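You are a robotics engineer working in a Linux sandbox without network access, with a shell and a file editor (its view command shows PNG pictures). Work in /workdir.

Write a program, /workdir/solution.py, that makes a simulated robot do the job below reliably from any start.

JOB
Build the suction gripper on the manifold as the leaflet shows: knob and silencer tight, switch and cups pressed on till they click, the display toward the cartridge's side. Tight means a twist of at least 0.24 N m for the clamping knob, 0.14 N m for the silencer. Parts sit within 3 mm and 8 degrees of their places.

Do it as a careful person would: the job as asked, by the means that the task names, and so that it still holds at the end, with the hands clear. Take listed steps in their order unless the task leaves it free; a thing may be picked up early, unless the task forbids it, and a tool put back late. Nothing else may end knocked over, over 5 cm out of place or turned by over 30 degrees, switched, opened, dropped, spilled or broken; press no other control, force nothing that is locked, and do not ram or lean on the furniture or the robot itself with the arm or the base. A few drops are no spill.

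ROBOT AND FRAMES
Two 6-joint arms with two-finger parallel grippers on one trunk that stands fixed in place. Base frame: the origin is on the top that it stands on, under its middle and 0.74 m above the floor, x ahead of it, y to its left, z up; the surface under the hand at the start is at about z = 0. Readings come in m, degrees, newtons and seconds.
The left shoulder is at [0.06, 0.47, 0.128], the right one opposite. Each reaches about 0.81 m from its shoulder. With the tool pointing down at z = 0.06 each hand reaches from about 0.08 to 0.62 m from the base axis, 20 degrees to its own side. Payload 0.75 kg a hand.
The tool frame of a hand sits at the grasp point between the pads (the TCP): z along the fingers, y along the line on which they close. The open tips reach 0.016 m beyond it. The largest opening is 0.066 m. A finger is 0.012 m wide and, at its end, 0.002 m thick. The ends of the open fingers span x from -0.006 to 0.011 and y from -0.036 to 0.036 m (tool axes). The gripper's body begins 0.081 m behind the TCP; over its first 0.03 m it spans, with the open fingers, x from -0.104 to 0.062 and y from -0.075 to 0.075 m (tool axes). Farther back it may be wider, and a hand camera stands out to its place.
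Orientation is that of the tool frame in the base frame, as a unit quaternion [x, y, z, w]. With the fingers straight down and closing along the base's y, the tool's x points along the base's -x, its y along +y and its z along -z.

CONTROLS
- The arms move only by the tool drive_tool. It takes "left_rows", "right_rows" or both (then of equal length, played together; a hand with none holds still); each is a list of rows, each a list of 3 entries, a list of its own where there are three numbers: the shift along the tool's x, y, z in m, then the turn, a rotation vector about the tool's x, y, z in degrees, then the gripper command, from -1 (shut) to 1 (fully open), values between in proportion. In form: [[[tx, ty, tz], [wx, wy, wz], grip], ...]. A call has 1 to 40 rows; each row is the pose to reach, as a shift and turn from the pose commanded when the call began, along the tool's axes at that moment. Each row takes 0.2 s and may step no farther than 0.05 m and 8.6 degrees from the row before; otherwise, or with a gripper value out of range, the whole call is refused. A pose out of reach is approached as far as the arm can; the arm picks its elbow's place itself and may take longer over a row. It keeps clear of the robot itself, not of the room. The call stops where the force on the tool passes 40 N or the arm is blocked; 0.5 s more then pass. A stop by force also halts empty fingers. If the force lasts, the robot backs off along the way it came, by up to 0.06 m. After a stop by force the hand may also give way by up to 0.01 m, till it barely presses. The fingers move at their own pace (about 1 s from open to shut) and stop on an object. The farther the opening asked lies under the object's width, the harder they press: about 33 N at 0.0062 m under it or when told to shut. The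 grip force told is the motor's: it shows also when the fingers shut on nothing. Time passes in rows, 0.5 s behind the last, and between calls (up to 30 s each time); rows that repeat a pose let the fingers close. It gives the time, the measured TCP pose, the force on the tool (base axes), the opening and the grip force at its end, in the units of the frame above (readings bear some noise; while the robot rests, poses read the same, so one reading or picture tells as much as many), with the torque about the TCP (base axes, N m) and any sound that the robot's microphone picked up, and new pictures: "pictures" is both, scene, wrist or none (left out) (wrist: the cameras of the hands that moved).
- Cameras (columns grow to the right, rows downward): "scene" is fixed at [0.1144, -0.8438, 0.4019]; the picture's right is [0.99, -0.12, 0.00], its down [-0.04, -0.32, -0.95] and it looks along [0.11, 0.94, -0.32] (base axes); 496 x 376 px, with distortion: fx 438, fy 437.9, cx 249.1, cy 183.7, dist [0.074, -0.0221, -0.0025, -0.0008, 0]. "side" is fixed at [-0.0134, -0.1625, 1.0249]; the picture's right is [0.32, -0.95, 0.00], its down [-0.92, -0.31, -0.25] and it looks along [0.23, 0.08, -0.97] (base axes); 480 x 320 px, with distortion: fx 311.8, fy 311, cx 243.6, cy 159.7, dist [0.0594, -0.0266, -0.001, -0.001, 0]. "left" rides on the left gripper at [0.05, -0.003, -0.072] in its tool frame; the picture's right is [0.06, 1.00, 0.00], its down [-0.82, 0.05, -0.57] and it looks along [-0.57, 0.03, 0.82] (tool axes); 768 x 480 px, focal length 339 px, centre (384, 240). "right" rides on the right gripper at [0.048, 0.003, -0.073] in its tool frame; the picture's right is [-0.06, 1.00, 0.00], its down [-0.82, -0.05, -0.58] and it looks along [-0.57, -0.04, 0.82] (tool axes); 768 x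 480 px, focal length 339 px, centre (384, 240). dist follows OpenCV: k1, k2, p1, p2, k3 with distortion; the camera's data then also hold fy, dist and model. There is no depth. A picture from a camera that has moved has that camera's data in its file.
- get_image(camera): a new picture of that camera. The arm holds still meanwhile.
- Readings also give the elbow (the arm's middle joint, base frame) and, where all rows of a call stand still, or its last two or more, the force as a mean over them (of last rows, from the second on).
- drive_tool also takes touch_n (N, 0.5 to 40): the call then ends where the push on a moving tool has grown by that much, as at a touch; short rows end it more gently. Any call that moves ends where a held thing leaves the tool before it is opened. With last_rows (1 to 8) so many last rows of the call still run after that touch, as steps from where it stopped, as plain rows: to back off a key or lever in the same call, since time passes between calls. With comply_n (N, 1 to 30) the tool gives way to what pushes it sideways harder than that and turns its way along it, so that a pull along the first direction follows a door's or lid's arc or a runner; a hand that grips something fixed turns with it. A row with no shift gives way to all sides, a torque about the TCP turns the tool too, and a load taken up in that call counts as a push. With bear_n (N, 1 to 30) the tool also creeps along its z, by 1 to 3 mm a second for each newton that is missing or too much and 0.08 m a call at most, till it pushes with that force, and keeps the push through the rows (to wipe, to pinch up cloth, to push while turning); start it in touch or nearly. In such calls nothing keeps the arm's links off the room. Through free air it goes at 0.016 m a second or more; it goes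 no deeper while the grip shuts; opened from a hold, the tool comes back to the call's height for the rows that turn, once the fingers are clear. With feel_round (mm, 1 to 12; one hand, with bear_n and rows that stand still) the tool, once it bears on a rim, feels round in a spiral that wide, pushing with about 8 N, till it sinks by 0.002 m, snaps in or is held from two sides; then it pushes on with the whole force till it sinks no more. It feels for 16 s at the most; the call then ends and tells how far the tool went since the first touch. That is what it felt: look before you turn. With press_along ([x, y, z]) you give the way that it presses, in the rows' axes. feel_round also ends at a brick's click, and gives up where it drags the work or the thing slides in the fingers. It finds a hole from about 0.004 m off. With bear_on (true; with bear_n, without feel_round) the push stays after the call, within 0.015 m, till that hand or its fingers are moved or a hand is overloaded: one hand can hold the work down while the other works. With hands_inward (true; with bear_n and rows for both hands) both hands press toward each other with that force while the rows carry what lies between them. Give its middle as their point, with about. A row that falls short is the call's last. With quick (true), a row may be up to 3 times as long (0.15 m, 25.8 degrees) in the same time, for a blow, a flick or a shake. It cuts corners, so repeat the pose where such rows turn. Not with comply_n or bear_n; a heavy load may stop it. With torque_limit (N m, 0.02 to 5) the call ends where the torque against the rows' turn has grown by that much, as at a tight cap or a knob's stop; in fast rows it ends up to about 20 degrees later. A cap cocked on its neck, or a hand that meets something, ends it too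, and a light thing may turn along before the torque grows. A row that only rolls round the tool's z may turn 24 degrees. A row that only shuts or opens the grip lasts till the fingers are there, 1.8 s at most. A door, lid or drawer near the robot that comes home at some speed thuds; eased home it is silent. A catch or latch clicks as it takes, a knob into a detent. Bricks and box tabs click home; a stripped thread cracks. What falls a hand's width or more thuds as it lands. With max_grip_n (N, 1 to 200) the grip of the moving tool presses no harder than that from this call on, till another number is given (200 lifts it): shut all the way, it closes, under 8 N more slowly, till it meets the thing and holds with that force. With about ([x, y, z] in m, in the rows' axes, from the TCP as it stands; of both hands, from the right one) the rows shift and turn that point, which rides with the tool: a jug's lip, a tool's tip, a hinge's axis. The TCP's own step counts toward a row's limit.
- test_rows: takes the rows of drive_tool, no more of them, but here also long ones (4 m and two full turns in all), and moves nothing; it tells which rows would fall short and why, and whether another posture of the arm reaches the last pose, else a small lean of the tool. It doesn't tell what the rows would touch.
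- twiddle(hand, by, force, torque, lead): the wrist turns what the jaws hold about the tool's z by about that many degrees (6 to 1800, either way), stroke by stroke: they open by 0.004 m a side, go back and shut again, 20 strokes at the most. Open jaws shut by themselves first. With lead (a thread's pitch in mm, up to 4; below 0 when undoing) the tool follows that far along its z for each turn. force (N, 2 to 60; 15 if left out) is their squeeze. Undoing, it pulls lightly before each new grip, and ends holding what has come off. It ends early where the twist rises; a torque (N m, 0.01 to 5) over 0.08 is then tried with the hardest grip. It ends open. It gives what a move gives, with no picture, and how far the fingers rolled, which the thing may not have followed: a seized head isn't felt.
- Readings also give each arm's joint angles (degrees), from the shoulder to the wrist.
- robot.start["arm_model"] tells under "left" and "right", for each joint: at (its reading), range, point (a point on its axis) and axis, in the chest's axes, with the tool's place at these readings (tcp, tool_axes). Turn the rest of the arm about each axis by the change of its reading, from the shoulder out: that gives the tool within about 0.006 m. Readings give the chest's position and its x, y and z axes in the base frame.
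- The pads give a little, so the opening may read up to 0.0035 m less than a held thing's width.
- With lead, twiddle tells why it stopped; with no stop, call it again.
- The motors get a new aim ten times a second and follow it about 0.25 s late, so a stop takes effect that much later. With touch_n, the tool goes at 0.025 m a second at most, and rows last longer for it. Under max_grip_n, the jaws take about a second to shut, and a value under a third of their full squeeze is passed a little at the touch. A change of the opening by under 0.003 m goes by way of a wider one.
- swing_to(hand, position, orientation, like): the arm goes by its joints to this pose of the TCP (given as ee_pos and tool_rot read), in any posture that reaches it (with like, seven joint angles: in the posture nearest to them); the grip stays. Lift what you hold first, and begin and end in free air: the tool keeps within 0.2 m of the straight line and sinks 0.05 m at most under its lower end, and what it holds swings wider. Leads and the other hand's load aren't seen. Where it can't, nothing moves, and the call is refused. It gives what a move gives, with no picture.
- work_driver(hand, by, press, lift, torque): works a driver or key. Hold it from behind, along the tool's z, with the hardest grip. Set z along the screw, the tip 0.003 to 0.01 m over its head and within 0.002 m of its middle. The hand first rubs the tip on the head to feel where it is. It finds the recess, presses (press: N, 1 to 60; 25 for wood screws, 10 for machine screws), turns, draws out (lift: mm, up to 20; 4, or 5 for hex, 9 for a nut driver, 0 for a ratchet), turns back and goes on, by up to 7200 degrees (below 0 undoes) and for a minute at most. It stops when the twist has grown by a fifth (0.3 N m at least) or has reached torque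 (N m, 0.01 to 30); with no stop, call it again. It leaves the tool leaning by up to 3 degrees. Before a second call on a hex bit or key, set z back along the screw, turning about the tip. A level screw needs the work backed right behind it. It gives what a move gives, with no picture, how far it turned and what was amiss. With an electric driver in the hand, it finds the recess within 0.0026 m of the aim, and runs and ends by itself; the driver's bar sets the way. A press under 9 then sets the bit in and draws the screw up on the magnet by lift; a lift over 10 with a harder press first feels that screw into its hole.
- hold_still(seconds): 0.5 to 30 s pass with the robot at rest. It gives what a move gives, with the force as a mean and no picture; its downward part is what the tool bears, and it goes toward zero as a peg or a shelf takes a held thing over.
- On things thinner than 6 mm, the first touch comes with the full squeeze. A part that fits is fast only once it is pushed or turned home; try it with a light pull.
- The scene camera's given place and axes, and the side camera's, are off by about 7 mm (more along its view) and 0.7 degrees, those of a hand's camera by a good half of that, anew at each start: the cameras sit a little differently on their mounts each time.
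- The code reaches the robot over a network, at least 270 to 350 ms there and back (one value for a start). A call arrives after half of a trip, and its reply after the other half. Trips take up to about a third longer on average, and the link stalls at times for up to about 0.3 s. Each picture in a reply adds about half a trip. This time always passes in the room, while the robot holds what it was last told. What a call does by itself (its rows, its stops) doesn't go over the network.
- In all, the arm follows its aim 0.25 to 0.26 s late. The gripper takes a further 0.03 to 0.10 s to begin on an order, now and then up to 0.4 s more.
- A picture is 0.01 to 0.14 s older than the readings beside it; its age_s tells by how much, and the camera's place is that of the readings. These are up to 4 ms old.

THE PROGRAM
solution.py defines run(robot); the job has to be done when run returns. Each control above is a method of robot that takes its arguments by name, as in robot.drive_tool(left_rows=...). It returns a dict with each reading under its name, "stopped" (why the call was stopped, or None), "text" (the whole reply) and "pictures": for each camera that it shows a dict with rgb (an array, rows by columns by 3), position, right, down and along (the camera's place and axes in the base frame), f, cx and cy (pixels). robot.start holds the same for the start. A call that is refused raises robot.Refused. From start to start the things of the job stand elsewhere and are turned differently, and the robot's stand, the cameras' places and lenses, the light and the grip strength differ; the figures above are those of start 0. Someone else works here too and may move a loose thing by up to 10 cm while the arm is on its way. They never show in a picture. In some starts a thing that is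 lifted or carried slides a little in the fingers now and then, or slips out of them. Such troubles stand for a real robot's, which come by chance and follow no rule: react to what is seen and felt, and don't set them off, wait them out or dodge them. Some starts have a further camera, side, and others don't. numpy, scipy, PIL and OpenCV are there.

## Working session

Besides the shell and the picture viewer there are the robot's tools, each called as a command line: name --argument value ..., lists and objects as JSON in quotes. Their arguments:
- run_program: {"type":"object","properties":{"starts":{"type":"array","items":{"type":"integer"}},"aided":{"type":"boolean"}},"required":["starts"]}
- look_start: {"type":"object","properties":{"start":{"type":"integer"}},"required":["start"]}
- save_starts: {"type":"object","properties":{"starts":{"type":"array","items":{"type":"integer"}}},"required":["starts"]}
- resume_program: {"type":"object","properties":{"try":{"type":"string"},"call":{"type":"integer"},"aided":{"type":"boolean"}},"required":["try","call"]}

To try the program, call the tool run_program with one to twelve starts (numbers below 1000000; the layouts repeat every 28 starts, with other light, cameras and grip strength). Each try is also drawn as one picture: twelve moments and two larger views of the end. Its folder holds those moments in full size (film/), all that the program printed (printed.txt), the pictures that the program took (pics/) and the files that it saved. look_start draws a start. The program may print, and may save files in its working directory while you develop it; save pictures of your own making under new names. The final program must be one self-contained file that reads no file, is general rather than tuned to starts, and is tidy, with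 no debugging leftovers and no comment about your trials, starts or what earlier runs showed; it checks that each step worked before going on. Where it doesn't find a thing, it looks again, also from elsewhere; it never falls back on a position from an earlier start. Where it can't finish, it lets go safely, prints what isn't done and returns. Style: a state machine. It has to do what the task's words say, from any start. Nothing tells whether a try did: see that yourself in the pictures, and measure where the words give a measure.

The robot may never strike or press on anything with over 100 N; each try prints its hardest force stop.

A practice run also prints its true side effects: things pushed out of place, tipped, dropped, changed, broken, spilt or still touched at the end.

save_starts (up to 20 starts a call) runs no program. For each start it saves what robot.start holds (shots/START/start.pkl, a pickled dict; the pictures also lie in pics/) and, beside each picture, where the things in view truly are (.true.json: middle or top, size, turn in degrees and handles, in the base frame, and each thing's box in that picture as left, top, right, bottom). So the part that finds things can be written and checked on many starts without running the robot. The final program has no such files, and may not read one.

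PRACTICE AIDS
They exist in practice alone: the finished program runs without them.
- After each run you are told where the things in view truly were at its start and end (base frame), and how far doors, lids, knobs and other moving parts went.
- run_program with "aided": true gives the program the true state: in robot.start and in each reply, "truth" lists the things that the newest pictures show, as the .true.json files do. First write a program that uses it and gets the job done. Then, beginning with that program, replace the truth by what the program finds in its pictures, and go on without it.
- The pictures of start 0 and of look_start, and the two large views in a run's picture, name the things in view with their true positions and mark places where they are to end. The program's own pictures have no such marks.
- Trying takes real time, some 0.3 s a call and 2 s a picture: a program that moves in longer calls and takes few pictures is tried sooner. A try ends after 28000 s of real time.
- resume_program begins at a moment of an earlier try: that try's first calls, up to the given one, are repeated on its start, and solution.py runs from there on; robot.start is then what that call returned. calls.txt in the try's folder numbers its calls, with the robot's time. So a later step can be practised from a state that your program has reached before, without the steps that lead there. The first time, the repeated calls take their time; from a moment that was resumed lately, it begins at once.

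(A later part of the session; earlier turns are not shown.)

```bash
cd /workdir && cat src/p5_arm.py; cat dev/sheet.py dev/build.py
```

```text
# ---------------------------------------------------------------- arm motion


class Setback(Exception):
    """A step did not work out."""


class Arm:
    """Drives one arm. The true pose comes from the readings; commands allow for soft joints.

    A joint sags under its load and sticks within a band of friction. For each joint, pull
    tells where in that band its command lies, from -1 to 1.
    """

    SOFTNESS = np.array([0.14, 0.155, 0.12, 0.6, 0.55, 0.6])
    STICKING = np.array([0.15, 0.15, 0.1, 0.17, 0.24, 0.2])
    STEERING = ([4], [0], [2], [0, 4], [2, 4], [0, 2], [0, 2, 4], [1], [0, 1], [1, 4], [0, 1, 4],
                [0, 1, 2])

    def __init__(self, robot, side):
        self.robot, self.side = robot, side
        shoulder = np.add(robot.start["arm_model"][side]["point"][1], robot.start["chest position"])
        self.kinematics = Kinematics(side, np.round(shoulder * 1000))
        self.mount, self.wood, self.heard = None, None, ""
        self.read(robot.start)
        self.gap = self.opening
        self.guess_command()

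    def read(self, reply):
        side = self.side
        self.heard += reply["text"]
        self.read_pose = shift(*np.array(reply[side + "_ee_pos"]) * 1000)
        self.read_pose[:3, :3] = Rotation.from_quat(reply[side + "_tool_rot"]).as_matrix()
        self.opening = reply[side + "_opening"] * 1000
        self.force = np.array(reply[side + "_wrist_force"])  #dbg
        self.twist = -np.dot(reply[side + "_wrist_torque"], self.read_pose[:3, 2])
        joints = np.delete(reply[side + "_joint angles"], 2)
        rows = self.kinematics.levers(joints, np.zeros(3))
        miss = self.read_pose[:3, 3] - self.kinematics.forward(joints)[:3, 3]
        self.joints = joints + np.linalg.solve(rows @ rows.T + 10 * np.eye(6), rows @ miss)
        self.pose = self.kinematics.correction(self.joints) @ self.read_pose

    def friction(self, joints):
        """Each joint's sag, and half the width of its band of friction."""
        load = self.kinematics.gravity(joints)
        return self.SOFTNESS * load, self.STICKING + 0.092 * abs(load)

    def drive(self, commands, **options):
        """Sends commands, given as joint angles, as the rows of one call."""
        rows, back = [], inverse(self.kinematics.forward(self.command))
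        for command in commands:
            twist = to_twist(back @ self.kinematics.forward(command))
            rows.append([(twist[:3] / 1000).tolist(), twist[3:].tolist(),
                         float(np.clip(2 * self.gap / OPEN - 1, -1, 1))])
        reply = self.robot.drive_tool(**{self.side + "_rows": rows}, **options)
        self.read(reply)
        moved = np.any(np.array(commands) != self.command)
        for command in commands:
            band = self.friction(command)[1]
            self.pull = np.clip(self.pull + wrap(command - self.command) / band, -1, 1)
            self.command = command
        note('drive', side=self.side, command=self.command, known=self.command_known, pose=self.pose, joints=self.joints, pull=self.pull)  #dbg
        if reply["stopped"] or "out of reach" in reply["text"]:
            self.guess_command()
            if moved:
                raise Setback(reply["stopped"] or f"the {self.side} arm fell short of a pose")
        return reply

    def guess_command(self):
        """After the robot has changed its aim by itself, takes it to be where the tool is."""
        self.command = self.kinematics.solve(self.read_pose) - self.friction(self.joints)[0]
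        self.pull, self.command_known = np.zeros(6), False

    def set_command(self):
        """In free air, gives the arm an absolute aim, from which later rows count."""
        command = self.commands_for([self.kinematics.within_reach(self.pose)])[0]
        pose = self.kinematics.forward(command)
        self.read(self.robot.swing_to(
            hand=self.side, position=(pose[:3, 3] / 1000).tolist(),
            orientation=Rotation.from_matrix(pose[:3, :3]).as_quat().tolist(),
            like=np.insert(self.joints, 2, 0).tolist()))
        self.command, self.command_known = command, True

    def commands_for(self, poses):
        """The commands that make the tool truly pass through the given poses."""
        last, pull, commands = self.joints, self.pull, []
        for pose in poses:
            joints = self.kinematics.readings_for(pose)
            sag, band = self.friction(joints)
            pull = np.clip(pull + (joints - last) / 0.08, -1, 1)
            commands.append(joints - sag + pull * band)
            last = joints
        return commands

    def follow(self, poses, pace=40.0):
        """Moves the tool through true poses, by at most pace mm a row, easing in and out."""
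        keys = [self.kinematics.forward(key) for key in [self.command, *self.commands_for(poses)]]
        steps = [to_twist(inverse(a) @ b) for a, b in zip(keys, keys[1:])]
        spans = [max(length(step[:3]) / pace, length(step[3:]) / 8, 1e-6) for step in steps]
        marks = np.r_[0, np.cumsum(spans)]
        speeds = np.r_[0.5, np.ones(int(marks[-1])), 0.4, 0.1]
        rows = []
        for mark in np.cumsum(speeds) / speeds.sum() * marks[-1]:
            index = min(np.searchsorted(marks, mark) - 1, len(steps) - 1)
            share = (mark - marks[index]) / spans[index]
            rows.append(self.kinematics.solve(keys[index] @ from_twist(steps[index] * share)))
        for first in range(0, len(rows), 21):
            self.drive(rows[first:first + 21])

    def line(self, start, end):
        """Poses along a straight line, with the tool set as at its end wherever the arm can."""
        count = int(length(end[:3, 3] - start) / 15) + 1
        offsets = np.linspace(start - end[:3, 3], 0, count + 1)[1:]
        return [self.kinematics.within_reach(shift(*offset) @ end) for offset in offsets]

    def glide(self, pose, pace=15.0):
        self.follow(self.line(self.pose[:3, 3], pose), pace)

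    def travel(self, pose):
        """Goes up, across at a height that clears everything, and down to the pose."""
        def raised(low):
            return shift(z=max(0, CLEAR - low[2, 3])) @ low

        way = self.line(self.pose[:3, 3], raised(self.pose))
        if not self.command_known:
            self.follow(way, 25)
            self.set_command()
            way = [self.kinematics.within_reach(self.pose)]
        way += self.kinematics.sweep(way[-1], self.kinematics.within_reach(raised(pose)))
        self.follow(way + self.line(way[-1][:3, 3], pose))

    def step_for(self, move, point):
        """The change of the waist's, shoulder's and wrist's commands that moves a tool point."""
        chosen, step = [0, 1, 4], np.zeros(6)
        levers = self.kinematics.levers(self.joints, point)
        step[chosen] = np.linalg.solve(levers[chosen].T, move)
        slack = (np.sign(step) - self.pull) * self.friction(self.joints)[1]
        return np.where(abs(step) * length(levers) > 0.7, step + slack, 0)

    def steer(self, point, target, tolerance, tries=10, until=lambda: False):
        """Brings a point of the tool to a target, within a tolerance along each base axis.

        It moves the fewest and smoothest joints that will do, and notes by how much each one's
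        command has to lead for it to move either way. That lead is capped, so a hand that has
        met something does not go on to press hard.
        """
        sag, band = self.friction(self.joints)
        lead, most = self.command - self.joints, 1.7 * band + 0.25
        idle = np.clip(-sag, lead - band, lead + band)
        leads = lead + (np.array([[-1], [1]]) - self.pull) * band * 0.62
        for attempt in range(tries):
            miss = target - apply(self.pose, point)
            scale = np.multiply(tolerance, 1 + 0.12 * attempt)
            say('  steer', miss, self.pull[:5])  #dbg
            if length(miss / scale) < 1 or until():
                break
            levers = self.kinematics.levers(self.joints, point) / scale
            for chosen in self.STEERING:
                step = np.linalg.lstsq(levers[chosen].T, miss / scale)[0]
                if length(miss / scale - step @ levers[chosen]) < 0.65 and abs(step).max() < 1.3:
                    break
            before, command, ways = self.joints, self.command.copy(), np.sign(step)
            used = (step > 0).astype(int), chosen
            command[chosen] = before[chosen] + leads[used] + step * min(0.85, 8 / length(miss))
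            self.ramp(command - self.command, 1)
            gain, lead = (self.joints - before)[chosen] * ways, (self.command - self.joints)[chosen]
            stuck = gain < 0.04
            self.pull[chosen] = np.where(stuck, self.pull[chosen], ways)
            leads[used] = lead + stuck * ways * band[chosen] * 0.12
            idle[chosen] = np.where(gain < -0.25, lead, idle[chosen])
            leads = np.clip(leads, idle - most, idle + most)
        return target - apply(self.pose, point)

    def relax(self, force=np.zeros(3)):
        """Aims the joints at the middle of their friction, so a shaken hand stays in its place."""
        command = self.joints - self.friction(self.joints)[0] + self.strain_for(force, np.zeros(3))
        self.ramp(command - self.command, 2)
        self.pull = np.zeros(6)

    def strain_for(self, force, point):
        """The change of the commands that makes a point of the tool push with a force."""
        torque = np.degrees(self.kinematics.levers(self.joints, point) @ force) / 1000
        return torque * (self.SOFTNESS + np.r_[0, self.kinematics.calibration[6:10], 0])

    def ramp(self, change, rows):
        self.drive([self.command + change * share for share in np.linspace(0, 1, rows + 1)[1:]])

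    @property
    def rolled(self):
        return self.kinematics.sign * self.command[5]

    def roll(self, angle, step, **options):
        """Rolls the wrist clockwise by an angle; tells whether the call was stopped."""
        rows = [[[0, 0, 0], [0, 0, float(part)], float(2 * self.gap / OPEN - 1)]
                for part in np.linspace(0, angle, int(abs(angle) / step) + 2)[1:]]
        reply = self.robot.drive_tool(**{self.side + "_rows": rows}, **options)
        self.read(reply)
        self.command = np.r_[self.command[:5], self.command[5] + self.kinematics.sign * angle]
        if reply["stopped"]:
            self.guess_command()
        say('  roll', angle, self.kinematics.sign * self.joints[5], self.pose[:3, 3], 'T', self.twist, 'F', self.force, self.opening)  #dbg
        return bool(reply["stopped"])

    def grip(self, gap, **options):
        self.gap = gap
        self.drive([self.command] * 2, **options)

    def look(self):
        return View(self, self.drive([self.command], pictures="wrist")["pictures"][self.side])
import sys,glob,cv2,numpy as np
d=sys.argv[1]; a,b=int(sys.argv[2]),int(sys.argv[3]); n=int(sys.argv[4]) if len(sys.argv)>4 else 6
num=lambda f:int(f.split('/')[-1].split('_')[0])
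T=[]
for f in sorted(glob.glob(f'/workdir/runs/{d}/pics/*.png'),key=num):
    if a<=num(f)<=b:
        im=cv2.resize(cv2.imread(f),(1920//n,1200//n),interpolation=cv2.INTER_AREA); cv2.putText(im,f.split('/')[-1][:-4],(5,15),0,.5,(0,0,255),2); T.append(im)
while len(T)%n: T.append(T[0]*0)
cv2.imwrite('/workdir/v/sheet.png',np.vstack([np.hstack(T[i:i+n]) for i in range(0,len(T),n)])); print(len(T))
import sys,glob,re
def source(final=False,extra=None):
    parts=[open(f).read().strip('\n') for f in sorted(glob.glob('/workdir/src/p*.py'))]
    s='\n\n\n'.join(parts)+'\n'
    if final: return ''.join(l for l in s.splitlines(True) if not l.rstrip().endswith('#dbg'))
    s+='\n\n'+open('/workdir/dev/harness.py').read()
    if extra: s+='\n\n'+open(extra).read()
    return s+'\n\nif "run" in globals(): run = _wrap(run)\n'
if __name__=='__main__':
    a=sys.argv[1] if len(sys.argv)>1 else None
    if a=='resume':   # build.py resume RUN CALL [exp.py]
        import pickle,base64
        f=open(sorted(glob.glob(f'/workdir/runs/{sys.argv[2]}'))[-1]+'/notes.pkl','rb'); N=[]
        while True:
            try: N.append(pickle.load(f))
            except Exception: break
        st=[kw for n,k,kw in N if k=='state' and n==int(sys.argv[3])][0]
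        body=open(sys.argv[4]).read() if len(sys.argv)>4 else f"def go(job): job.first = job.{st['name']}; job.run()"
        open('/tmp/resume.py','w').write(f"import base64\n{body}\ndef run(robot):\n    go(thaw(base64.b64decode({base64.b64encode(st['job'])!r})))\n"); a='/tmp/resume.py'; print(st['name'])
    s=source(a=='final',None if a=='final' else a); compile(s,'solution.py','exec'); open('/workdir/solution.py','w').write(s); open('/workdir/dev/sol.py','w').write(source()); print(len(s.splitlines()),'lines')
```

```bash
cd /workdir && cat src/p7_plan.py; python3 - <<'E'
import cv2,numpy as np
ims=[]
for n in [210,214,216,231,236,239,275,280,284,563,568,571]:
    im=cv2.imread(f'runs/044_start299/pics/{n:03d}_left.png')
    im=cv2.resize(im,(576,360))
    cv2.putText(im,str(n),(5,25),0,0.8,(0,0,255),2)
    ims.append(im)
cv2.imwrite('v/s299.png',np.vstack([np.hstack(ims[i:i+3]) for i in range(0,12,3)]))
E
```

```text
# ---------------------------------------------------------------- planning


def layer_bits(heights):
    """The bit that stands for the 5 mm layer at each height."""
    return 1 << np.clip(heights / 5, 0, 60).astype(np.int64)


class Terrain:
    """A map of how high things stand and which layers they fill; it rates the room round a hand."""

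    MARGINS = ((1, 40.0), (3, 3.0), (6, 0.7))

    def __init__(self, scene, solids):
        self.failures = scene.failures
        self.heights = np.float32(np.maximum(scene.clutter, scene.leaflet))
        self.heights[self.heights == 0] = -50
        self.layers = np.zeros(self.heights.shape, np.int64)
        for shape, pose in solids:
            for piece in shape.pieces:
                corners = apply(pose, piece.corners)
                low, high = corners[:, 2].min(), corners[:, 2].max()
                inside = np.zeros(self.heights.shape, np.uint8)
                inside = fill_hull(inside, table_cells(corners)[:, ::-1], 1) > 0
                self.heights[inside] = np.maximum(self.heights[inside], high)
                self.layers[inside] |= layer_bits(high) - layer_bits(low)
        self.grown = [cv2.dilate(self.heights, disc(size)) + size - 1 for size, _ in self.MARGINS]

    def crowding(self, poses, points):
        """For each tool pose, a cost for points near or under things; infinite in tall ones."""
        points = apply_each(poses, points)
        cells, heights = tuple(np.moveaxis(table_cells(points), -1, 0)), points[..., 2]
        costs = sum(price * np.any(heights < grown[cells], 1)
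                    for grown, (_, price) in zip(self.grown, self.MARGINS))
        clashes = np.count_nonzero((self.layers[cells] & layer_bits(heights)) * (heights > 30), 1)
        return np.where(clashes > 2, np.inf, costs + 10 * clashes)

    def bad_luck(self, poses):
        """For each tool pose, a cost for the setbacks that were met in much the same pose."""
        return sum(6.0 * (length(poses[:, :3, 3] - failure[:3, 3]) < 30)
                   * (np.sum(poses[:, :3, :3] * failure[:3, :3], (1, 2)) > 2.8)
                   for failure in self.failures)

    def room(self):
        """For each cell the distance to the nearest thing."""
        free = (self.heights < 0).astype(np.uint8)
        return cv2.distanceTransform(free, cv2.DIST_L2, 5) * CELL


def hand_points(gap):
    """Points on the fingers, and on the body and camera of a hand."""
    fingers = [(x, sign * (gap / 2 + y), z) for sign in (1, -1)
               for z, low, high, thick in np.linspace((16, -1.6, 8, 2), (-50, -27, 23, 30), 12)
               for x in np.linspace(low, high, 4) for y in (thick / 5, thick)]
    body = itertools.product(np.linspace(-104, 62, 11), np.linspace(-75, 75, 9), (-81, -111))
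    camera = itertools.product((40, 55, 70), (-24, -8, 8, 24), (-60, -85))
    wrist = [heading(angle) * 55 - Z_AXIS * z for angle in range(0, 360, 45) for z in (150, 200)]
    return np.array(fingers), np.array([*body, *camera, *wrist])


class Stance:
    """A pose of a part, with the cost of holding it there for each arm and grasp."""

    PLAY = 14.0

    def __init__(self, kind, pose, arms, terrain, mounting=False):
        self.kind, self.pose = kind, pose
        tools = (pose @ kind.spins)[None] @ kind.grasps[:, None]
        fingers, body = hand_points(kind.widths.max() + self.PLAY)
        lowest = [(tools[..., 2, :3] @ points.T).min(-1) + tools[..., 2, 3]
                  for points in (fingers, body)]
        floor = min(0, apply(pose, kind.shape.corners)[:, 2].min())
        allowed = (lowest[0] > floor + 1) & (lowest[1] > floor + 8) & (tools[..., 2, 2] < -0.5)
        if mounting:
            allowed &= np.isfinite(kind.mount_costs)[:, None]
        else:
            allowed &= abs(tools[..., 2, 1]) < 0.4
        tools, points = tools[allowed], np.r_[fingers, body]
        leeway = shift(*pose[:2, 2] * (kind.depth + 10 if mounting else 0), 8)
        strains = np.array([self.strain(arm, tools, leeway @ tools, mounting)
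                            + self.cramp(arm, tools, points) for arm in arms])
        reached = np.isfinite(strains).any(0)
        if reached.any():
            strains[:, reached] += terrain.crowding(tools[reached], points)
        costs = np.full((len(arms), *allowed.shape), np.inf)
        costs[:, allowed] = (strains + terrain.bad_luck(tools) + (1 + tools[:, 2, 2]) * 2
                             + abs(tools[:, 2, 1]) * 3)
        self.spin = costs.argmin(2)
        self.costs = costs.min(2) + kind.grasp_costs + (kind.mount_costs if mounting else 0)

    def strain(self, arm, tools, lifted, mounting):
        """How awkward tool poses are for an arm: near a limit, stretched out or folded tight."""
        kinematics, joints = arm.kinematics, arm.kinematics.solve(tools)
        margins = np.minimum(kinematics.margin(tools), kinematics.margin(lifted))
        care = 1.5 if not mounting else 10 if self.kind.torque else 5
        return (np.where(margins > 0, np.maximum(0, 10 - margins) / 10, np.inf)
                + care * (np.maximum(0, 42 - joints[:, 2]) / 18) ** 2
                + (joints[:, 5] / (100 if mounting else 200)) ** 2)

    def cramp(self, arm, tools, points):
        """A cost for coming near the box round an arm's foot, which the robot will not enter."""
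        foot = arm.kinematics.shoulder * (1, 1, 0)
        if length(self.pose[:3, 3] - foot) > 380:
            return 0
        room = (abs(apply_each(tools, points) - foot) - (105, 105, 84)).max(2).min(1)
        return (np.maximum(0, 18 - room) / 2.5) ** 2

    def part_pose(self, arm, grasp):
        return self.pose @ self.kind.spins[self.spin[arm, grasp]]


class Move:
    """One pick and place: an arm takes a thing by a grasp to a goal, a seat or a free spot."""

    def __init__(self, thing, arms, start, end, seat=None):
        costs = start.costs + end.costs
        arm, grasp = np.unravel_index(costs.argmin(), costs.shape)
        self.thing, self.arm, self.seat, self.cost = thing, arms[arm], seat, costs.min()
        self.kind, self.width = thing.kind, thing.kind.widths[grasp]
        self.origin, self.goal = start.part_pose(arm, grasp), end.part_pose(arm, grasp)
        self.spin = inverse(thing.pose) @ self.origin
        self.held = inverse(thing.kind.grasps[grasp])
        self.holding, self.tries, self.turned, self.best_fit = False, 0, 0, 0.0
        self.by_ends, self.aside = thing.kind.rolls[grasp] != 0, np.zeros(3)
        self.may_topple = thing.is_overturned or self.by_ends
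        self.info = thing.kind.pitches[grasp], grasp, start.costs[arm, grasp], end.costs[arm, grasp]  #dbg

    @property
    def grasp_pose(self):
        return self.thing.pose @ self.spin @ inverse(self.held)

    @property
    def hover_pose(self):
        top = apply(self.thing.pose, self.kind.shape.corners)[:, 2].max()
        return shift(*self.aside[:2], top + 22 - self.grasp_pose[2, 3]) @ self.grasp_pose

    @property
    def pinch(self):
        return apply(self.held, self.kind.pinch)

    @property
    def foot(self):
        return self.held[:3, 3]

    @property
    def way(self):
        return Z_AXIS if self.seat is None else self.goal[:3, 2]

    @property
    def depth(self):
        return 0 if self.seat is None else self.kind.depth

    @property
    def is_begun(self):
        """Whether the part was left on its seat, so that it only has to be brought home."""
        miss = to_twist(inverse(self.goal) @ self.origin)
        return (self.seat is not None and length(miss[:2]) < 3.5 and miss[2] < self.depth + 1
                and length(miss[3:5 if self.kind.is_round else 6]) < 10)

    def tool_at(self, height):
        """The tool's pose that holds the part so far short of its goal."""
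        return shift(*self.way * height) @ self.goal @ inverse(self.held)


class Planner:
    """Finds the next move that brings a part toward its seat, by way of the table if need be."""

    DETOUR = 7.0

    def __init__(self, arms, scene):
        self.arms, self.scene = arms, scene

    def stance(self, thing, pose, solids, mounting=False):
        return Stance(thing.kind, pose, self.arms, Terrain(self.scene, solids), mounting)

    def next_move(self, thing, seat, may_mount=True):
        """The cheapest move, or None if no hand can do any."""
        solids = self.scene.solids(thing)
        start = self.stance(thing, thing.pose, solids)
        end = self.stance(thing, self.scene.seat(thing.kind, seat), solids, True)
        moves = [Move(thing, self.arms, start, end, seat)] if may_mount else []
        if not any(move.cost < self.DETOUR + start.costs.min() + end.costs.min() for move in moves):
            moves.append(self.detour(thing, start, end))
        return min((move for move in moves if move and np.isfinite(move.cost)),
                   key=lambda move: move.cost, default=None)

    def detour(self, thing, start, end):
        """The first move on the cheapest way over stops on free spots of the table."""
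        kind = thing.kind
        terrain = Terrain(self.scene, self.scene.solids(thing) + self.scene.reserved())
        rests = [rest for rest in kind.rests
                 if rest is kind.rests[0] or thing.pose[2, 2] - 0.5 < rest[2, 2] < 0.7]
        if thing.is_overturned:
            rests.append(kind.resting(90))
        stops = [Stance(kind, shift(*spot) @ turn(z=yaw) @ rest, self.arms, terrain)
                 for spot in self.free_spots(kind, terrain) for rest in rests
                 for yaw in ([0] if kind.is_round and abs(rest[2, 2]) > 0.9 else range(0, 360, 60))]
        if not stops:
            return None
        costs = np.array([stop.costs.ravel() for stop in stops])
        links = np.array([(costs + row).min(1) for row in costs]) + self.DETOUR
        ahead = (costs + end.costs.ravel()).min(1)
        for _ in range(2):
            ahead = np.minimum(ahead, (links + ahead).min(1))
        totals = (costs + start.costs.ravel()).min(1) + self.DETOUR + ahead
        move = Move(thing, self.arms, start, stops[totals.argmin()])
        move.cost = totals.min()
        return move

    def free_spots(self, kind, terrain, count=8):
        room = terrain.room() - kind.shape.radius
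        x, y = TABLE[..., 0], TABLE[..., 1]
        merit = np.minimum(room, 35) - abs(y) / 25 - abs(x - 220) / 25 + 100
        merit[(room < 8) | (x < 110) | (x > 420) | (abs(y) > 380)] = 0
        spots = []
        while len(spots) < count and merit.max() > 0:
            spots.append(TABLE[np.unravel_index(merit.argmax(), merit.shape)])
            merit[length(TABLE - spots[-1]) < 90] = 0
        return spots

    def way_aside(self, move):
        """The level shift, mostly none, from a grasp to where the hand can go up and down."""
        terrain, pose = Terrain(self.scene, self.scene.solids(move.thing)), move.grasp_pose
        points = np.r_[apply(move.held, move.kind.shape.corners),
                       hand_points(move.width + Stance.PLAY)[0]]
        way = unit(np.cross(pose[:3, 1], Z_AXIS))
        for far in sorted(range(-60, 61, 10), key=abs):
            lifted = shift(*way[:2] * far, 3 if far else 25) @ pose
            if terrain.crowding(lifted[None], points) < (3 if far else 40):
                return way * far
        return np.zeros(3)

    def way_in(self, move):
        """Where the hand stops for its first look: behind the grasp if there is room, else over."""
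        poses = np.array([shift(*move.aside[:2], 25) @ move.grasp_pose @ shift(z=-55),
                          shift(z=15) @ move.hover_pose])
        terrain = Terrain(self.scene, self.scene.solids(move.thing))
        return poses[terrain.crowding(poses, np.concatenate(hand_points(OPEN))).argmin()]

    def in_the_way(self, thing):
        """Whether a loose part blocks the build, or could hardly be picked beside it."""
        solids, reserved = self.scene.solids(thing), self.scene.reserved()
        cells = table_cells(apply(thing.pose, thing.kind.shape.corners))
        if (Terrain(self.scene, reserved).grown[-1][cells[:, 0], cells[:, 1]] > 40).any():
            return length(thing.middle - self.scene.manifold[:3, 3]) < 180
        return (length(thing.middle - self.scene.manifold[:3, 3]) < 220
                and self.stance(thing, thing.pose, solids + reserved).costs.min()
                > self.stance(thing, thing.pose, solids).costs.min() + 2.5)
```

View /workdir/v/s299.png

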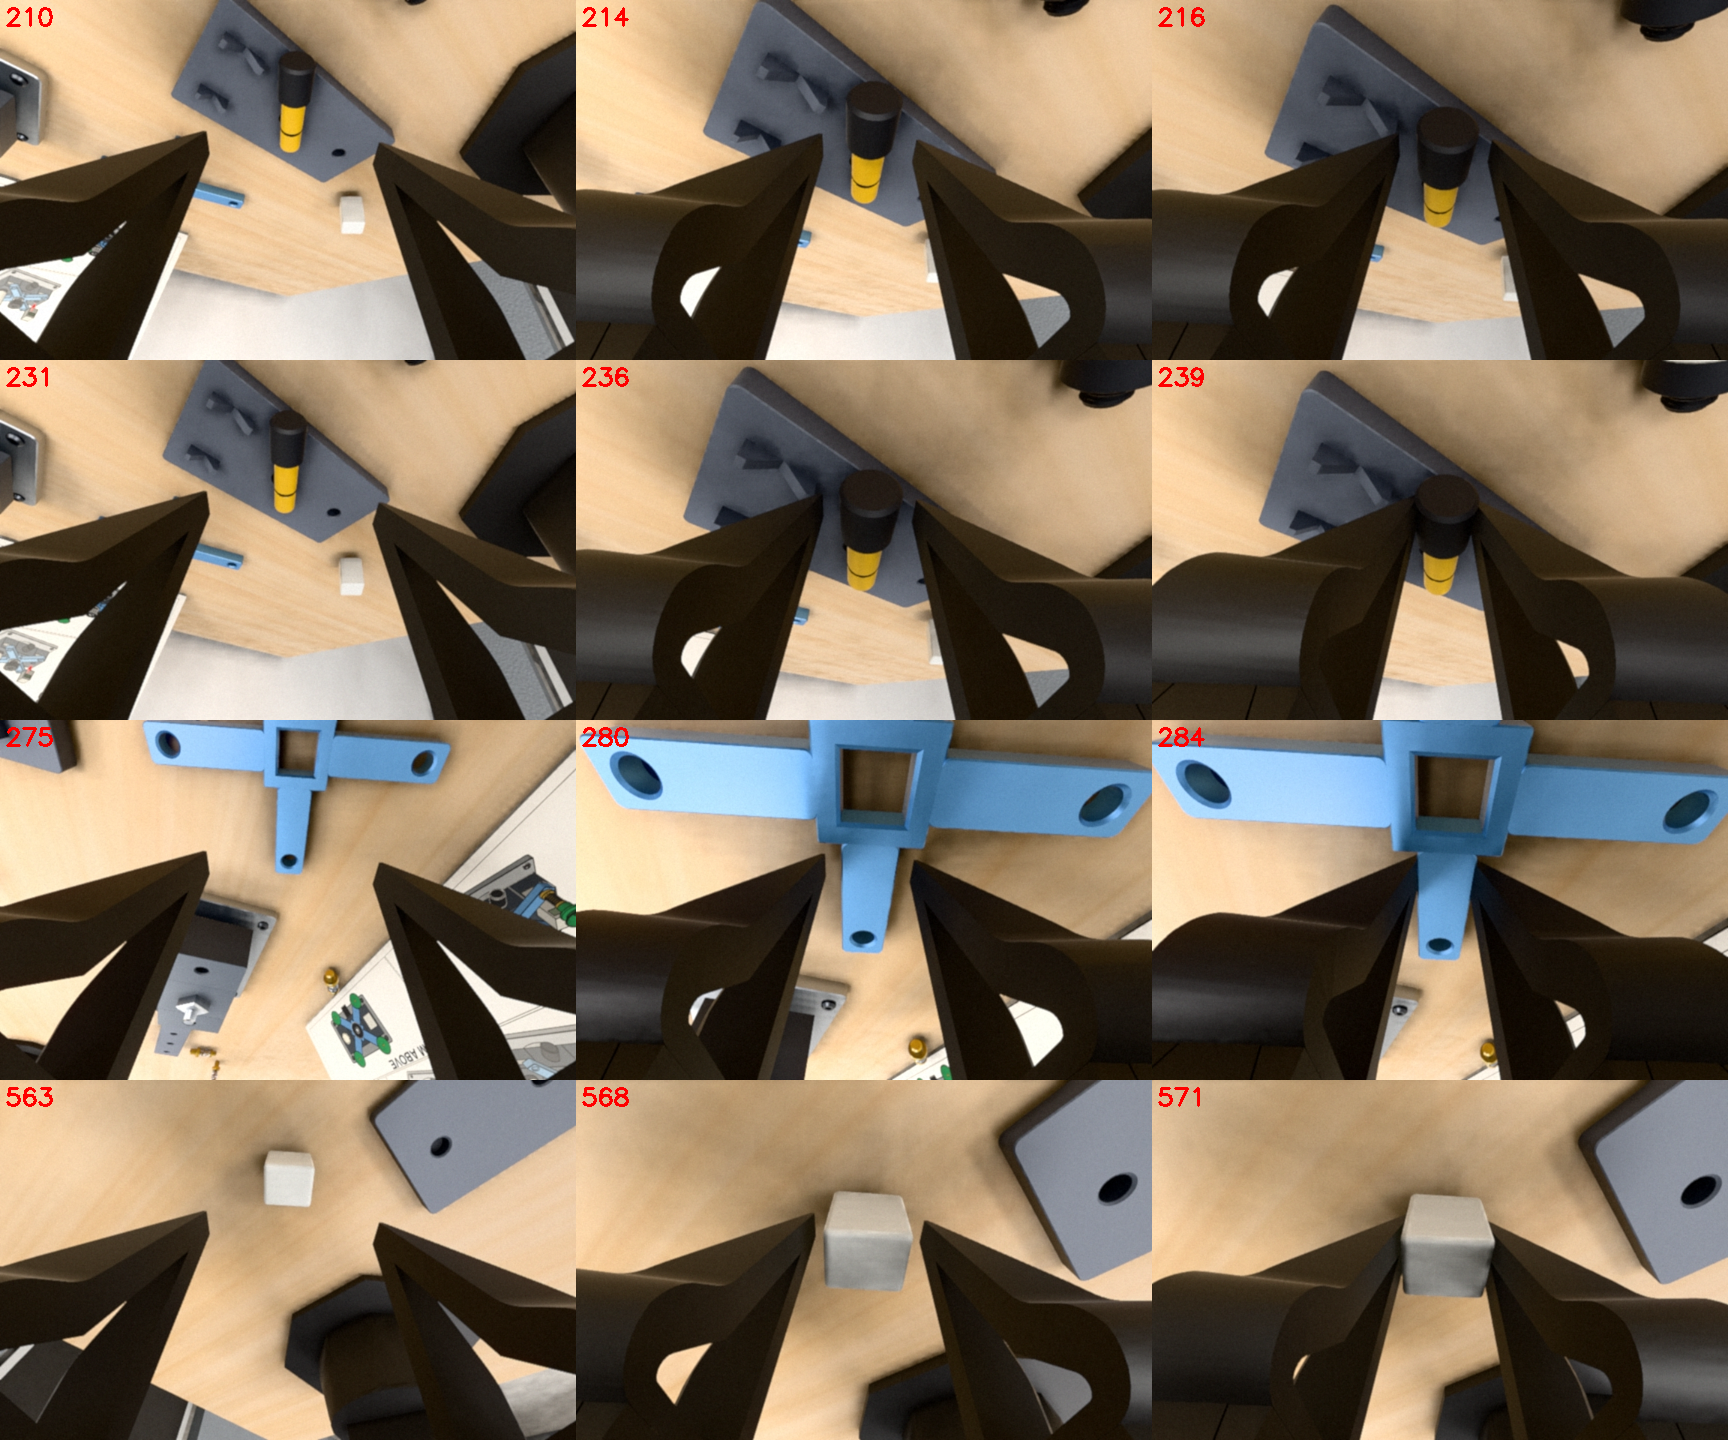

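```bash
cd /workdir; sed -n 150,245p runs/044_start299/calls.txt | tr '\n' ';'; echo; ls runs/044_start299/pics | grep png | awk -F_ '$1>190 && $1<290' | tr '\n' ' '; cat src/p6_scene.py; grep -n -B2 -A25 "^CARTRIDGE" src/p2_shapes.py
```

```text
150 331.9 s drive_tool;151 333.8 s drive_tool;152 335.9 s drive_tool;153 337.1 s drive_tool;154 339.1 s drive_tool;155 340.2 s drive_tool;156 341.5 s drive_tool;157 342.9 s drive_tool;158 343.9 s drive_tool;159 346.7 s drive_tool;160 351.8 s drive_tool;161 353.7 s drive_tool;162 354.7 s drive_tool;163 357.0 s drive_tool;164 358.0 s drive_tool;165 359.2 s drive_tool;166 360.4 s drive_tool;167 361.8 s drive_tool;168 364.1 s drive_tool;169 365.7 s drive_tool;170 366.8 s drive_tool;171 370.9 s drive_tool;172 372.0 s swing_to;173 377.2 s drive_tool;174 378.6 s drive_tool;175 379.6 s drive_tool;176 381.6 s drive_tool;177 383.6 s drive_tool;178 384.6 s drive_tool;179 386.6 s drive_tool;180 387.6 s drive_tool;181 388.9 s drive_tool;182 390.0 s drive_tool;183 391.0 s drive_tool;184 392.1 s drive_tool;185 393.4 s drive_tool;186 394.8 s drive_tool;187 396.0 s drive_tool;188 398.7 s drive_tool;189 399.7 s swing_to;190 401.2 s drive_tool;191 405.0 s drive_tool;192 406.0 s swing_to;193 407.9 s drive_tool;194 409.0 s drive_tool;195 410.9 s drive_tool;196 412.9 s drive_tool;197 414.0 s drive_tool;198 415.9 s drive_tool;199 417.0 s drive_tool;200 418.3 s drive_tool;201 420.0 s drive_tool;202 421.1 s drive_tool;203 423.6 s drive_tool;204 427.5 s drive_tool;205 428.5 s drive_tool;206 431.2 s drive_tool;207 432.3 s drive_tool;208 433.4 s drive_tool;209 434.4 s drive_tool;210 436.2 s drive_tool;211 437.2 s drive_tool;212 438.5 s drive_tool;213 439.9 s drive_tool;214 443.0 s drive_tool;215 444.5 s drive_tool;216 445.9 s drive_tool;217 447.5 s drive_tool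;218 448.9 s drive_tool;219 450.3 s drive_tool;220 451.6 s drive_tool;221 452.8 s drive_tool;222 454.2 s drive_tool;223 456.5 s drive_tool;224 458.2 s drive_tool;225 459.2 s drive_tool;226 463.9 s drive_tool;227 465.0 s drive_tool;228 467.9 s drive_tool;229 468.9 s drive_tool;230 471.8 s drive_tool;231 472.9 s drive_tool;232 476.0 s drive_tool;233 477.0 s swing_to;234 480.9 s drive_tool;235 481.9 s drive_tool;236 483.8 s drive_tool;237 486.1 s drive_tool;238 487.1 s drive_tool;239 489.1 s drive_tool;240 490.1 s drive_tool;241 491.3 s drive_tool;242 493.0 s drive_tool;243 494.1 s drive_tool;244 496.9 s drive_tool;245 500.6 s drive_tool;
192_left.png 196_left.png 205_left.png 210_left.png 214_left.png 216_left.png 231_left.png 234_left.png 236_left.png 239_left.png 243_left.png 247_left.png 264_left.png 266_left.png 269_left.png 271_left.png 275_left.png 278_left.png 280_left.png 284_left.png 287_left.png 289_left.png # ---------------------------------------------------------------- what stands where

CELL = 2.0
TABLE = (-160, -650, 0) + np.dstack([*np.mgrid[:450, :650] * CELL, np.zeros((450, 650))])


def table_cells(points):
    cells = ((points[..., :2] - TABLE[0, 0, :2]) / CELL + 0.5).astype(np.int32)
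    return np.clip(cells, 0, np.array(TABLE.shape[:2], np.int32) - 1)


def table_colour(views):
    ground = TABLE[130:330:4, 100:550:4]
    pixels = [view.sample(view.smooth, ground)[view.sample(np.uint8(view.clear), ground) > 0]
              for view in views]
    return np.float32(np.median(np.concatenate(pixels), 0))


class Thing:
    """A part; seat is the number of the seat that it is mounted on, or None while it is loose."""

    def __init__(self, kind, pose):
        self.kind, self.pose, self.seat = kind, pose, None
        self.side_known = kind is not SWITCH

    @property
    def middle(self):
        return apply(self.pose, self.kind.shape.middle)

    @property
    def is_overturned(self):
        return self.pose[2, 2] < -0.9


class Scene:
    """What is known about the table."""

    def __init__(self, arms):
        self.calibration, self.things, self.failures = Calibration(arms), [], []
        self.leaflet, self.clutter = np.zeros((2, *TABLE.shape[:2]))
        self.fixtures = [(Shape([cone(0, 110, 52, 52, DARK), cone(0, 400, 30, 30)]), np.eye(4))]
        self.in_reach = np.zeros(TABLE.shape[:2], bool)
        for arm in arms:
            foot = shift(*arm.kinematics.shoulder[:2])
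            base = [cone(0, 14, 108, 108, DARK), cone(0, 200, 70, 70, DARK),
                    box((-220, 0), (-108, 108), (0, 14), DARK)]
            self.fixtures.append((Shape(base), foot))
            self.in_reach |= (length(TABLE - foot[:3, 3]) < 700) & (abs(TABLE[..., 1]) < 590)

    @property
    def manifold(self):
        return self.calibration.manifold

    def seat(self, kind, number):
        cross = kind in (PLUNGER, CUP) and self.mounted(CROSS, 0)
        frame = cross.pose @ inverse(CROSS.seats[0]) if cross else self.manifold
        return frame @ kind.seats[number]

    def mounted(self, kind, number):
        return next((t for t in self.things if t.kind is kind and t.seat == number), None)

    def loose(self, kind=None):
        return [t for t in self.things if t.seat is None and kind in (None, t.kind)]

    def open_seats(self):
        return [(kind, number) for kind in KINDS for number in range(len(kind.seats))
                if not self.mounted(kind, number)]

    def missing(self):
        """The kinds of which fewer parts are known than the build needs."""
        return [kind for kind in KINDS
                if sum(thing.kind is kind for thing in self.things) < len(kind.seats)]

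    def solids(self, *without):
        things = [(t.kind.shape, t.pose) for t in self.things if t not in without]
        return things + self.fixtures + ([] if MANIFOLD in without else [(MANIFOLD, self.manifold)])

    def reserved(self):
        """The space that the rest of the build will take up, the cartridge's way in too."""
        solids = [(kind.shape, self.seat(kind, number)) for kind, number in self.open_seats()]
        if not self.mounted(CARTRIDGE, 0):
            solids.append((Shape([box((-150, -32), (-32, 32), (0, 50))]), self.manifold))
        return solids

    def shares(self, views, level, colours, *without):
        """For each cell at a level, the share of the views that show one of the colours there."""
        ground = TABLE + Z_AXIS * level
        votes, total = np.zeros((2, *TABLE.shape[:2]), np.float32)
        for view in views:
            known = view.outline(self.solids(*without), 3)
            colours_seen = np.maximum(view.colours, known * HIDDEN)
            seen = view.sample(colours_seen, ground, cv2.INTER_NEAREST, HIDDEN)
            weight = (seen != HIDDEN) * (300 / length(ground - view.eye)) ** 4
            votes += weight * np.isin(seen, colours)
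            total += weight
        return votes / (total + 0.05)

    def map_borders(self, views):
        """Maps the table's edge behind the robot, and the leaflet behind the manifold."""
        covered = np.uint8(self.shares(views, 0, range(WOOD)) > 0.6)
        floor, leaflet = (cv2.morphologyEx(covered * side, cv2.MORPH_OPEN, np.ones((21, 51)))
                          for side in (TABLE[..., 0] < 0, TABLE[..., 0] > self.manifold[0, 3] + 60))
        self.in_reach &= cv2.dilate(floor, disc(5)) == 0
        self.leaflet = np.minimum(np.cumsum(np.maximum.accumulate(leaflet), 0) * CELL * 1.9, 270)
        if leaflet.any():
            hull = TABLE[tuple(cv2.convexHull(np.argwhere(leaflet).astype(np.int32))[:, 0].T)]
            self.fixtures.append((Shape([Piece(np.r_[hull, hull + Z_AXIS], WHITE)]), np.eye(4)))

    def map_clutter(self, views):
        """Maps the holders, and whatever else is low and no known part."""
        covered = self.shares(views, 14, range(WOOD)) > 0.6
        self.clutter = cv2.morphologyEx(np.uint8(covered), cv2.MORPH_OPEN, disc(4)) * 17.0

    def recheck(self, views):
        """Forgets the loose parts whose places some views show without them."""
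        for thing in self.loose():
            near = self.nearest_views(views, thing.middle, thing)
            if len(near) > 2 and not self.sight(thing, near, 4):
                say('GONE', thing.kind.name, thing.middle)  #dbg
                self.things.remove(thing)

    def search(self, views, floor=0.0):
        """Looks in some views for the parts that are missing, on the table or on the manifold."""
        for colour in sorted({kind.shape.colours[0] for kind in self.missing()}):
            kinds = [kind for kind in self.missing() if kind.shape.colours[0] == colour]
            finds = []
            for spot in self.spots(views, colour, min(kind.shape.radius for kind in kinds), floor):
                if len(near := self.nearest_views(views, spot + Z_AXIS * 15)) > 1:
                    things = [self.examine(kind, spot, near) for kind in kinds]
                    finds += [(rating, thing, near) for thing in things
                              if (rating := self.sight(thing, near, 4))]
            for _, thing, near in sorted(finds, key=lambda find: -find[0]):
                say('  find', thing.kind.name, _, thing.middle)  #dbg
                is_new = all(length(thing.middle - known.middle) > 12 for known in self.things)
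                if is_new and thing.kind in self.missing() and self.sight(thing, near, 4):
                    self.things.append(self.best_rest(thing.kind, thing.pose, near, floor))

    def spots(self, views, colour, radius, floor):
        """The places on a floor where the views agree most on a small patch of a colour."""
        levels = (18, 40, 62) if colour == WHITE and not floor else (floor + 10,)
        bearers = (MANIFOLD, self.mounted(CARTRIDGE, 0), self.mounted(CROSS, 0)) if floor else ()
        shares = np.mean([self.shares(views, level, [colour], *bearers) for level in levels], 0)
        patch, around = (cv2.GaussianBlur(shares, (0, 0), radius / CELL / n) for n in (4, 1))
        area = length(TABLE - self.manifold[:3, 3]) < 85 if floor else self.in_reach
        cells = peaks((patch - around) * area * (self.leaflet < 10), 0.04, 9)
        return TABLE[tuple(cells[:12].T)] + Z_AXIS * floor

    def search_seat(self, views):
        """Looks whether a missing part has stayed on the seat that it was meant for."""
        kind, number = self.open_seats()[0]
        if kind in self.missing():
            seat = self.seat(kind, number)
            near = self.nearest_views(views, apply(seat, kind.pinch + Z_AXIS * 10))
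            fits = [self.fit(Thing(kind, seat @ shift(z=height)), near)
                    for height in range(1, kind.depth + 1, 3)]
            fit = max(fits, key=lambda fit: fit.quality)
            say('seat search', kind.name, fit.quality, fit.count, near and Match(near, kind.shape, [fit.pose], 2).merit)  #dbg
            if (fit.quality > 0.48 and fit.count > 50
                    and Match(near, kind.shape, [fit.pose], 2).merit > 0):
                self.things.append(Thing(kind, fit.pose))

    def nearest_views(self, views, point, *without):
        solids = self.solids(*without)
        near = sorted([view for view in views if length(view.eye - point) < 600],
                      key=lambda view: length(view.eye - point))
        points = point + np.r_[heading(np.arange(4) * 90) * 12, [Z_AXIS * 12]]
        return list(itertools.islice((v for v in near if v.sees(points, solids).sum() > 2), 4))

    def examine(self, kind, spot, views):
        """The best guess at a part that rests in any way near a spot, maybe on a low thing."""
        match = Match(views[:3], kind.shape, shift(*spot) @ kind.lies, 24, self.solids())
        poses = [shift(z=lift) @ match.pose for lift in (0, 7, 15)]
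        return Thing(kind, Match(views, kind.shape, poses, 10, self.solids()).pose)

    def best_rest(self, kind, pose, views, floor):
        """Weighs the ways in which a found part may rest, on a floor or on a low thing."""
        thing = Thing(kind, pose)
        spot, rated = shift(*thing.middle[:2], floor), [(self.sight(thing, views, 4) - 0.25, thing)]
        for number, rest in enumerate(kind.rests[:4]):
            lies = kind.lies[length(kind.lies[:, 2] - rest[2]) < 0.01]
            end_for_end = lies[:, :2, 2] @ pose[:2, 2] < -1e-6
            for group in filter(len, (lies[~end_for_end], lies[end_for_end])):
                match = Match(views[:3], kind.shape, spot @ group, 32, self.solids())
                for lift in (0, 7, 15):
                    thing = Thing(kind, shift(z=lift) @ match.pose)
                    rating = self.sight(thing, views, 8) - lift / 80 - 0.08 * (number > 0)
                    if rating > 1.55:
                        return thing
                    rated.append((rating, thing))
        return max(rated, key=lambda pair: pair[0])[1]

    def fit(self, thing, views):
        return Fit(views, thing.kind.shape, thing.pose, shift(*thing.middle),
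                   (2, 2, 2, 0.3, 0.3, 1), self.solids(thing))

    def sight(self, thing, views, reach):
        """Corrects a loose thing's pose by some views; tells how well they show it, if at all."""
        shape, others = thing.kind.shape, self.solids(thing)
        upright = abs(thing.pose[2, 2]) > 0.97
        yaws = [0] if upright and thing.kind.is_round else [0, -6, 6]
        poses = [turned_about(thing.pose, thing.middle, Z_AXIS * yaw) for yaw in yaws]
        match = Match(views, shape, poses, reach, others)
        plain = match.merit > (0.45 if shape.colours[0] in (WHITE, DARK) else 0.25)
        guesses = [match.pose] if plain else []
        if len(views) == 1 or not plain:
            guesses.append(thing.pose)
        tilt = 0.3 if len(views) == 1 or upright and thing.kind is not CROSS else 3
        fit = max((Fit(views, shape, pose, shift(*apply(pose, shape.middle)),
                       (3, 3, 1.5, tilt, tilt, max(yaws) + 0.1), others, (6, 4, 3, 2))
                   for pose in guesses), key=lambda fit: fit.quality)
        len(views) == 1 and say('sight', thing.kind.name, match.merit, fit.quality, fit.count, apply(match.pose, shape.middle) - thing.middle, fit.twist)  #dbg
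        len(views) == 1 and note('view', tag='sight', things=[(thing.kind.name, fit.pose)])  #dbg
        sharp = fit.quality > 0.55 and fit.count > 40 * len(views)
        if not (sharp or plain and fit.quality > (0.4 if len(views) == 1 else 0.25)):
            return 0
        thing.pose = fit.pose
        return max(match.merit, 0) + fit.quality

    def find_display(self, switch, views):
        """Turns the switch's pose so that the display lies on the face that shows green."""
        ys, zs = np.meshgrid(np.arange(-7, 8), [28, 30, 32, 34, 14, 16, 18, 20])
        evidence = np.array([0.0, -0.3, 0.0, -0.3])
        for quarter, view in itertools.product(range(4), views):
            pose = switch.pose @ turn(z=90 * quarter)
            patch = apply(pose, np.dstack([0 * ys - 13.8 + quarter % 2 * 2, ys, zs]))
            facing = unit(patch[0, 7] - view.eye) @ pose[:3, 0]
            if facing > 0.15 and view.sees(patch.reshape(-1, 3), self.solids(switch)).all():
                green = np.log(view.sample(view.smooth, patch) + 12.0) @ (-1, 2, -1)
                contrast = (green[:4].mean() - green[4:].mean()) / 0.09 - 1
                evidence[quarter] += facing * np.clip(contrast, -1, 2)
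        switch.pose = switch.pose @ turn(z=90 * evidence.argmax())
        switch.side_known = evidence.max() > np.sort(evidence)[-2] + 0.28
        say('display', evidence)  #dbg

    def see_seat(self, kind, number, view):
        """Where a view shows a seat, going by the manifold or by the part that bears it."""
        bearer = (self.mounted(PLUNGER, number) if kind is CUP else
                  self.mounted(CROSS, 0) if kind in (KNOB, PLUNGER) else None)
        shape, pose = (bearer.kind.shape, bearer.pose) if bearer else (MANIFOLD, self.manifold)
        seat, others = self.seat(kind, number), self.solids(bearer or MANIFOLD)
        mouth = shift(*apply(seat, Z_AXIS * kind.depth))
        offsets = [np.zeros(3), *heading(np.arange(4) * 90) * 2]
        fits = [Fit([view], shape, shift(*offset) @ pose, mouth, (2, 2, 0.5, 0.3, 0.3, 1), others,
                    (8, 5, 3, 2)) for offset in offsets]
        fit = max(fits, key=lambda fit: fit.quality - length((fit.pose - pose)[:3, 3]) / 40)
        say('base', fit.quality, fit.count, to_twist(inverse(mouth) @ fit.pose @ inverse(pose) @ mouth), np.array([f.quality for f in fits]))  #dbg
        note('view', tag='base', things=[(bearer.kind.name if bearer else 'manifold', fit.pose)])  #dbg
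        return fit.pose @ inverse(pose) @ seat if fit.quality > 0.45 else seat

    def see_cross(self, view):
        """Notes how far the cross plate has turned within its play on the boss."""
        cross = self.mounted(CROSS, 0)
        fit = Fit([view], CROSS.shape, cross.pose, cross.pose, (2, 2, 1, 0.3, 0.3, 3),
                  self.solids(cross), (10, 8, 5, 3, 2))
        say('cross', fit.quality, fit.count, fit.twist)  #dbg
        if fit.quality > 0.6 and fit.count > 60:
            cross.pose = cross.pose @ turn(z=fit.twist[5])

    def seat_shows(self, thing, view):
        """Whether a view shows a mounted part where it belongs; None if it cannot tell."""
        fit = self.fit(thing, [view])
        say('in seat', thing.kind.name, fit.quality, fit.count, fit.twist)  #dbg
        note('view', tag='check', things=[(thing.kind.name, fit.pose)])  #dbg
        return None if fit.count < 25 else bool(fit.quality > 0.48 and length(fit.twist[:3]) < 4.5)
198-
199-HOLES = [shift(*heading(angle) * HOLE + Z_AXIS * (TOP + 12)) for angle in (45, -45, 135, -135)]
200:CARTRIDGE = Kind(
201-    "cartridge",
202-    turned_shape([(0, 1.6, 6.2, 8.1, YELLOW), (1.6, 50, 8.1, 8.1, YELLOW),
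203-                  (50, 74.4, 11, 11, DARK), (74.4, 76, 11, 9.5, DARK)],
204-                 [(6.2, 0), (11, 50), (9.5, 76)]),
205-    [shift(18, 0, BORE) @ turn(y=-90)], depth=50, pinch=(0, 0, 63), sides={0: 22},
206-    rests=[(86.6,), (180,)], lean=-65, spares=[(28, 16, 0, 60, 180)], force=12)
207-CROSS = Kind(
208-    "cross plate", cross_shape(), [shift(z=TOP) @ turn(z=45)], depth=8, pinch=(31, 0, 7.5),
209-    sides={0: 20}, rests=[(0,), (23,), (30, 45)], spins=range(0, 360, 90), lean=15, swing=30,
210-    insets=(8, 4))
211-KNOB = Kind(
212-    "knob",
213-    turned_shape([(0, 1.8, 14.1, 14.1, GREY), (1.8, 15, 10, 10, DARK), (15, 28, 17.6, 17.6, DARK)],
214-                 [(5.3, 0), (14.1, 1.8), (17.6, 15), (17.2, 28), (5.3, 28)]),
215-    [shift(z=TOP + 12)], depth=7, pinch=(0, 0, 16), sides={0: 36},
216-    rests=[(0,), (90,), (78,), (180,)], spares=[(2, 29, 90, 0, 0)], torque=0.24)
217-SILENCER = Kind(
218-    "silencer",
219-    turned_shape([(0, 8, 5.6, 5.6, DARK), (8, 16, 12, 12, DARK), (16, 63.5, 12.5, 12.5, WHITE),
220-                  (63.5, 66, 12.5, 10, WHITE)],
221-                 [(5.6, 0.5), (12, 8), (12.5, 16), (12.5, 63.5), (10, 66)]),
222-    [shift(0, -PORT, TOP - 8)], depth=8, pinch=(0, 0, 46), sides={0: 25},
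223-    rests=[(0,), (90,), (180,)], torque=0.14)
224-SWITCH = Kind(
225-    "switch", switch_shape(), [shift(0, PORT, TOP - 9)], depth=9, pinch=(0, 0, 27),
```

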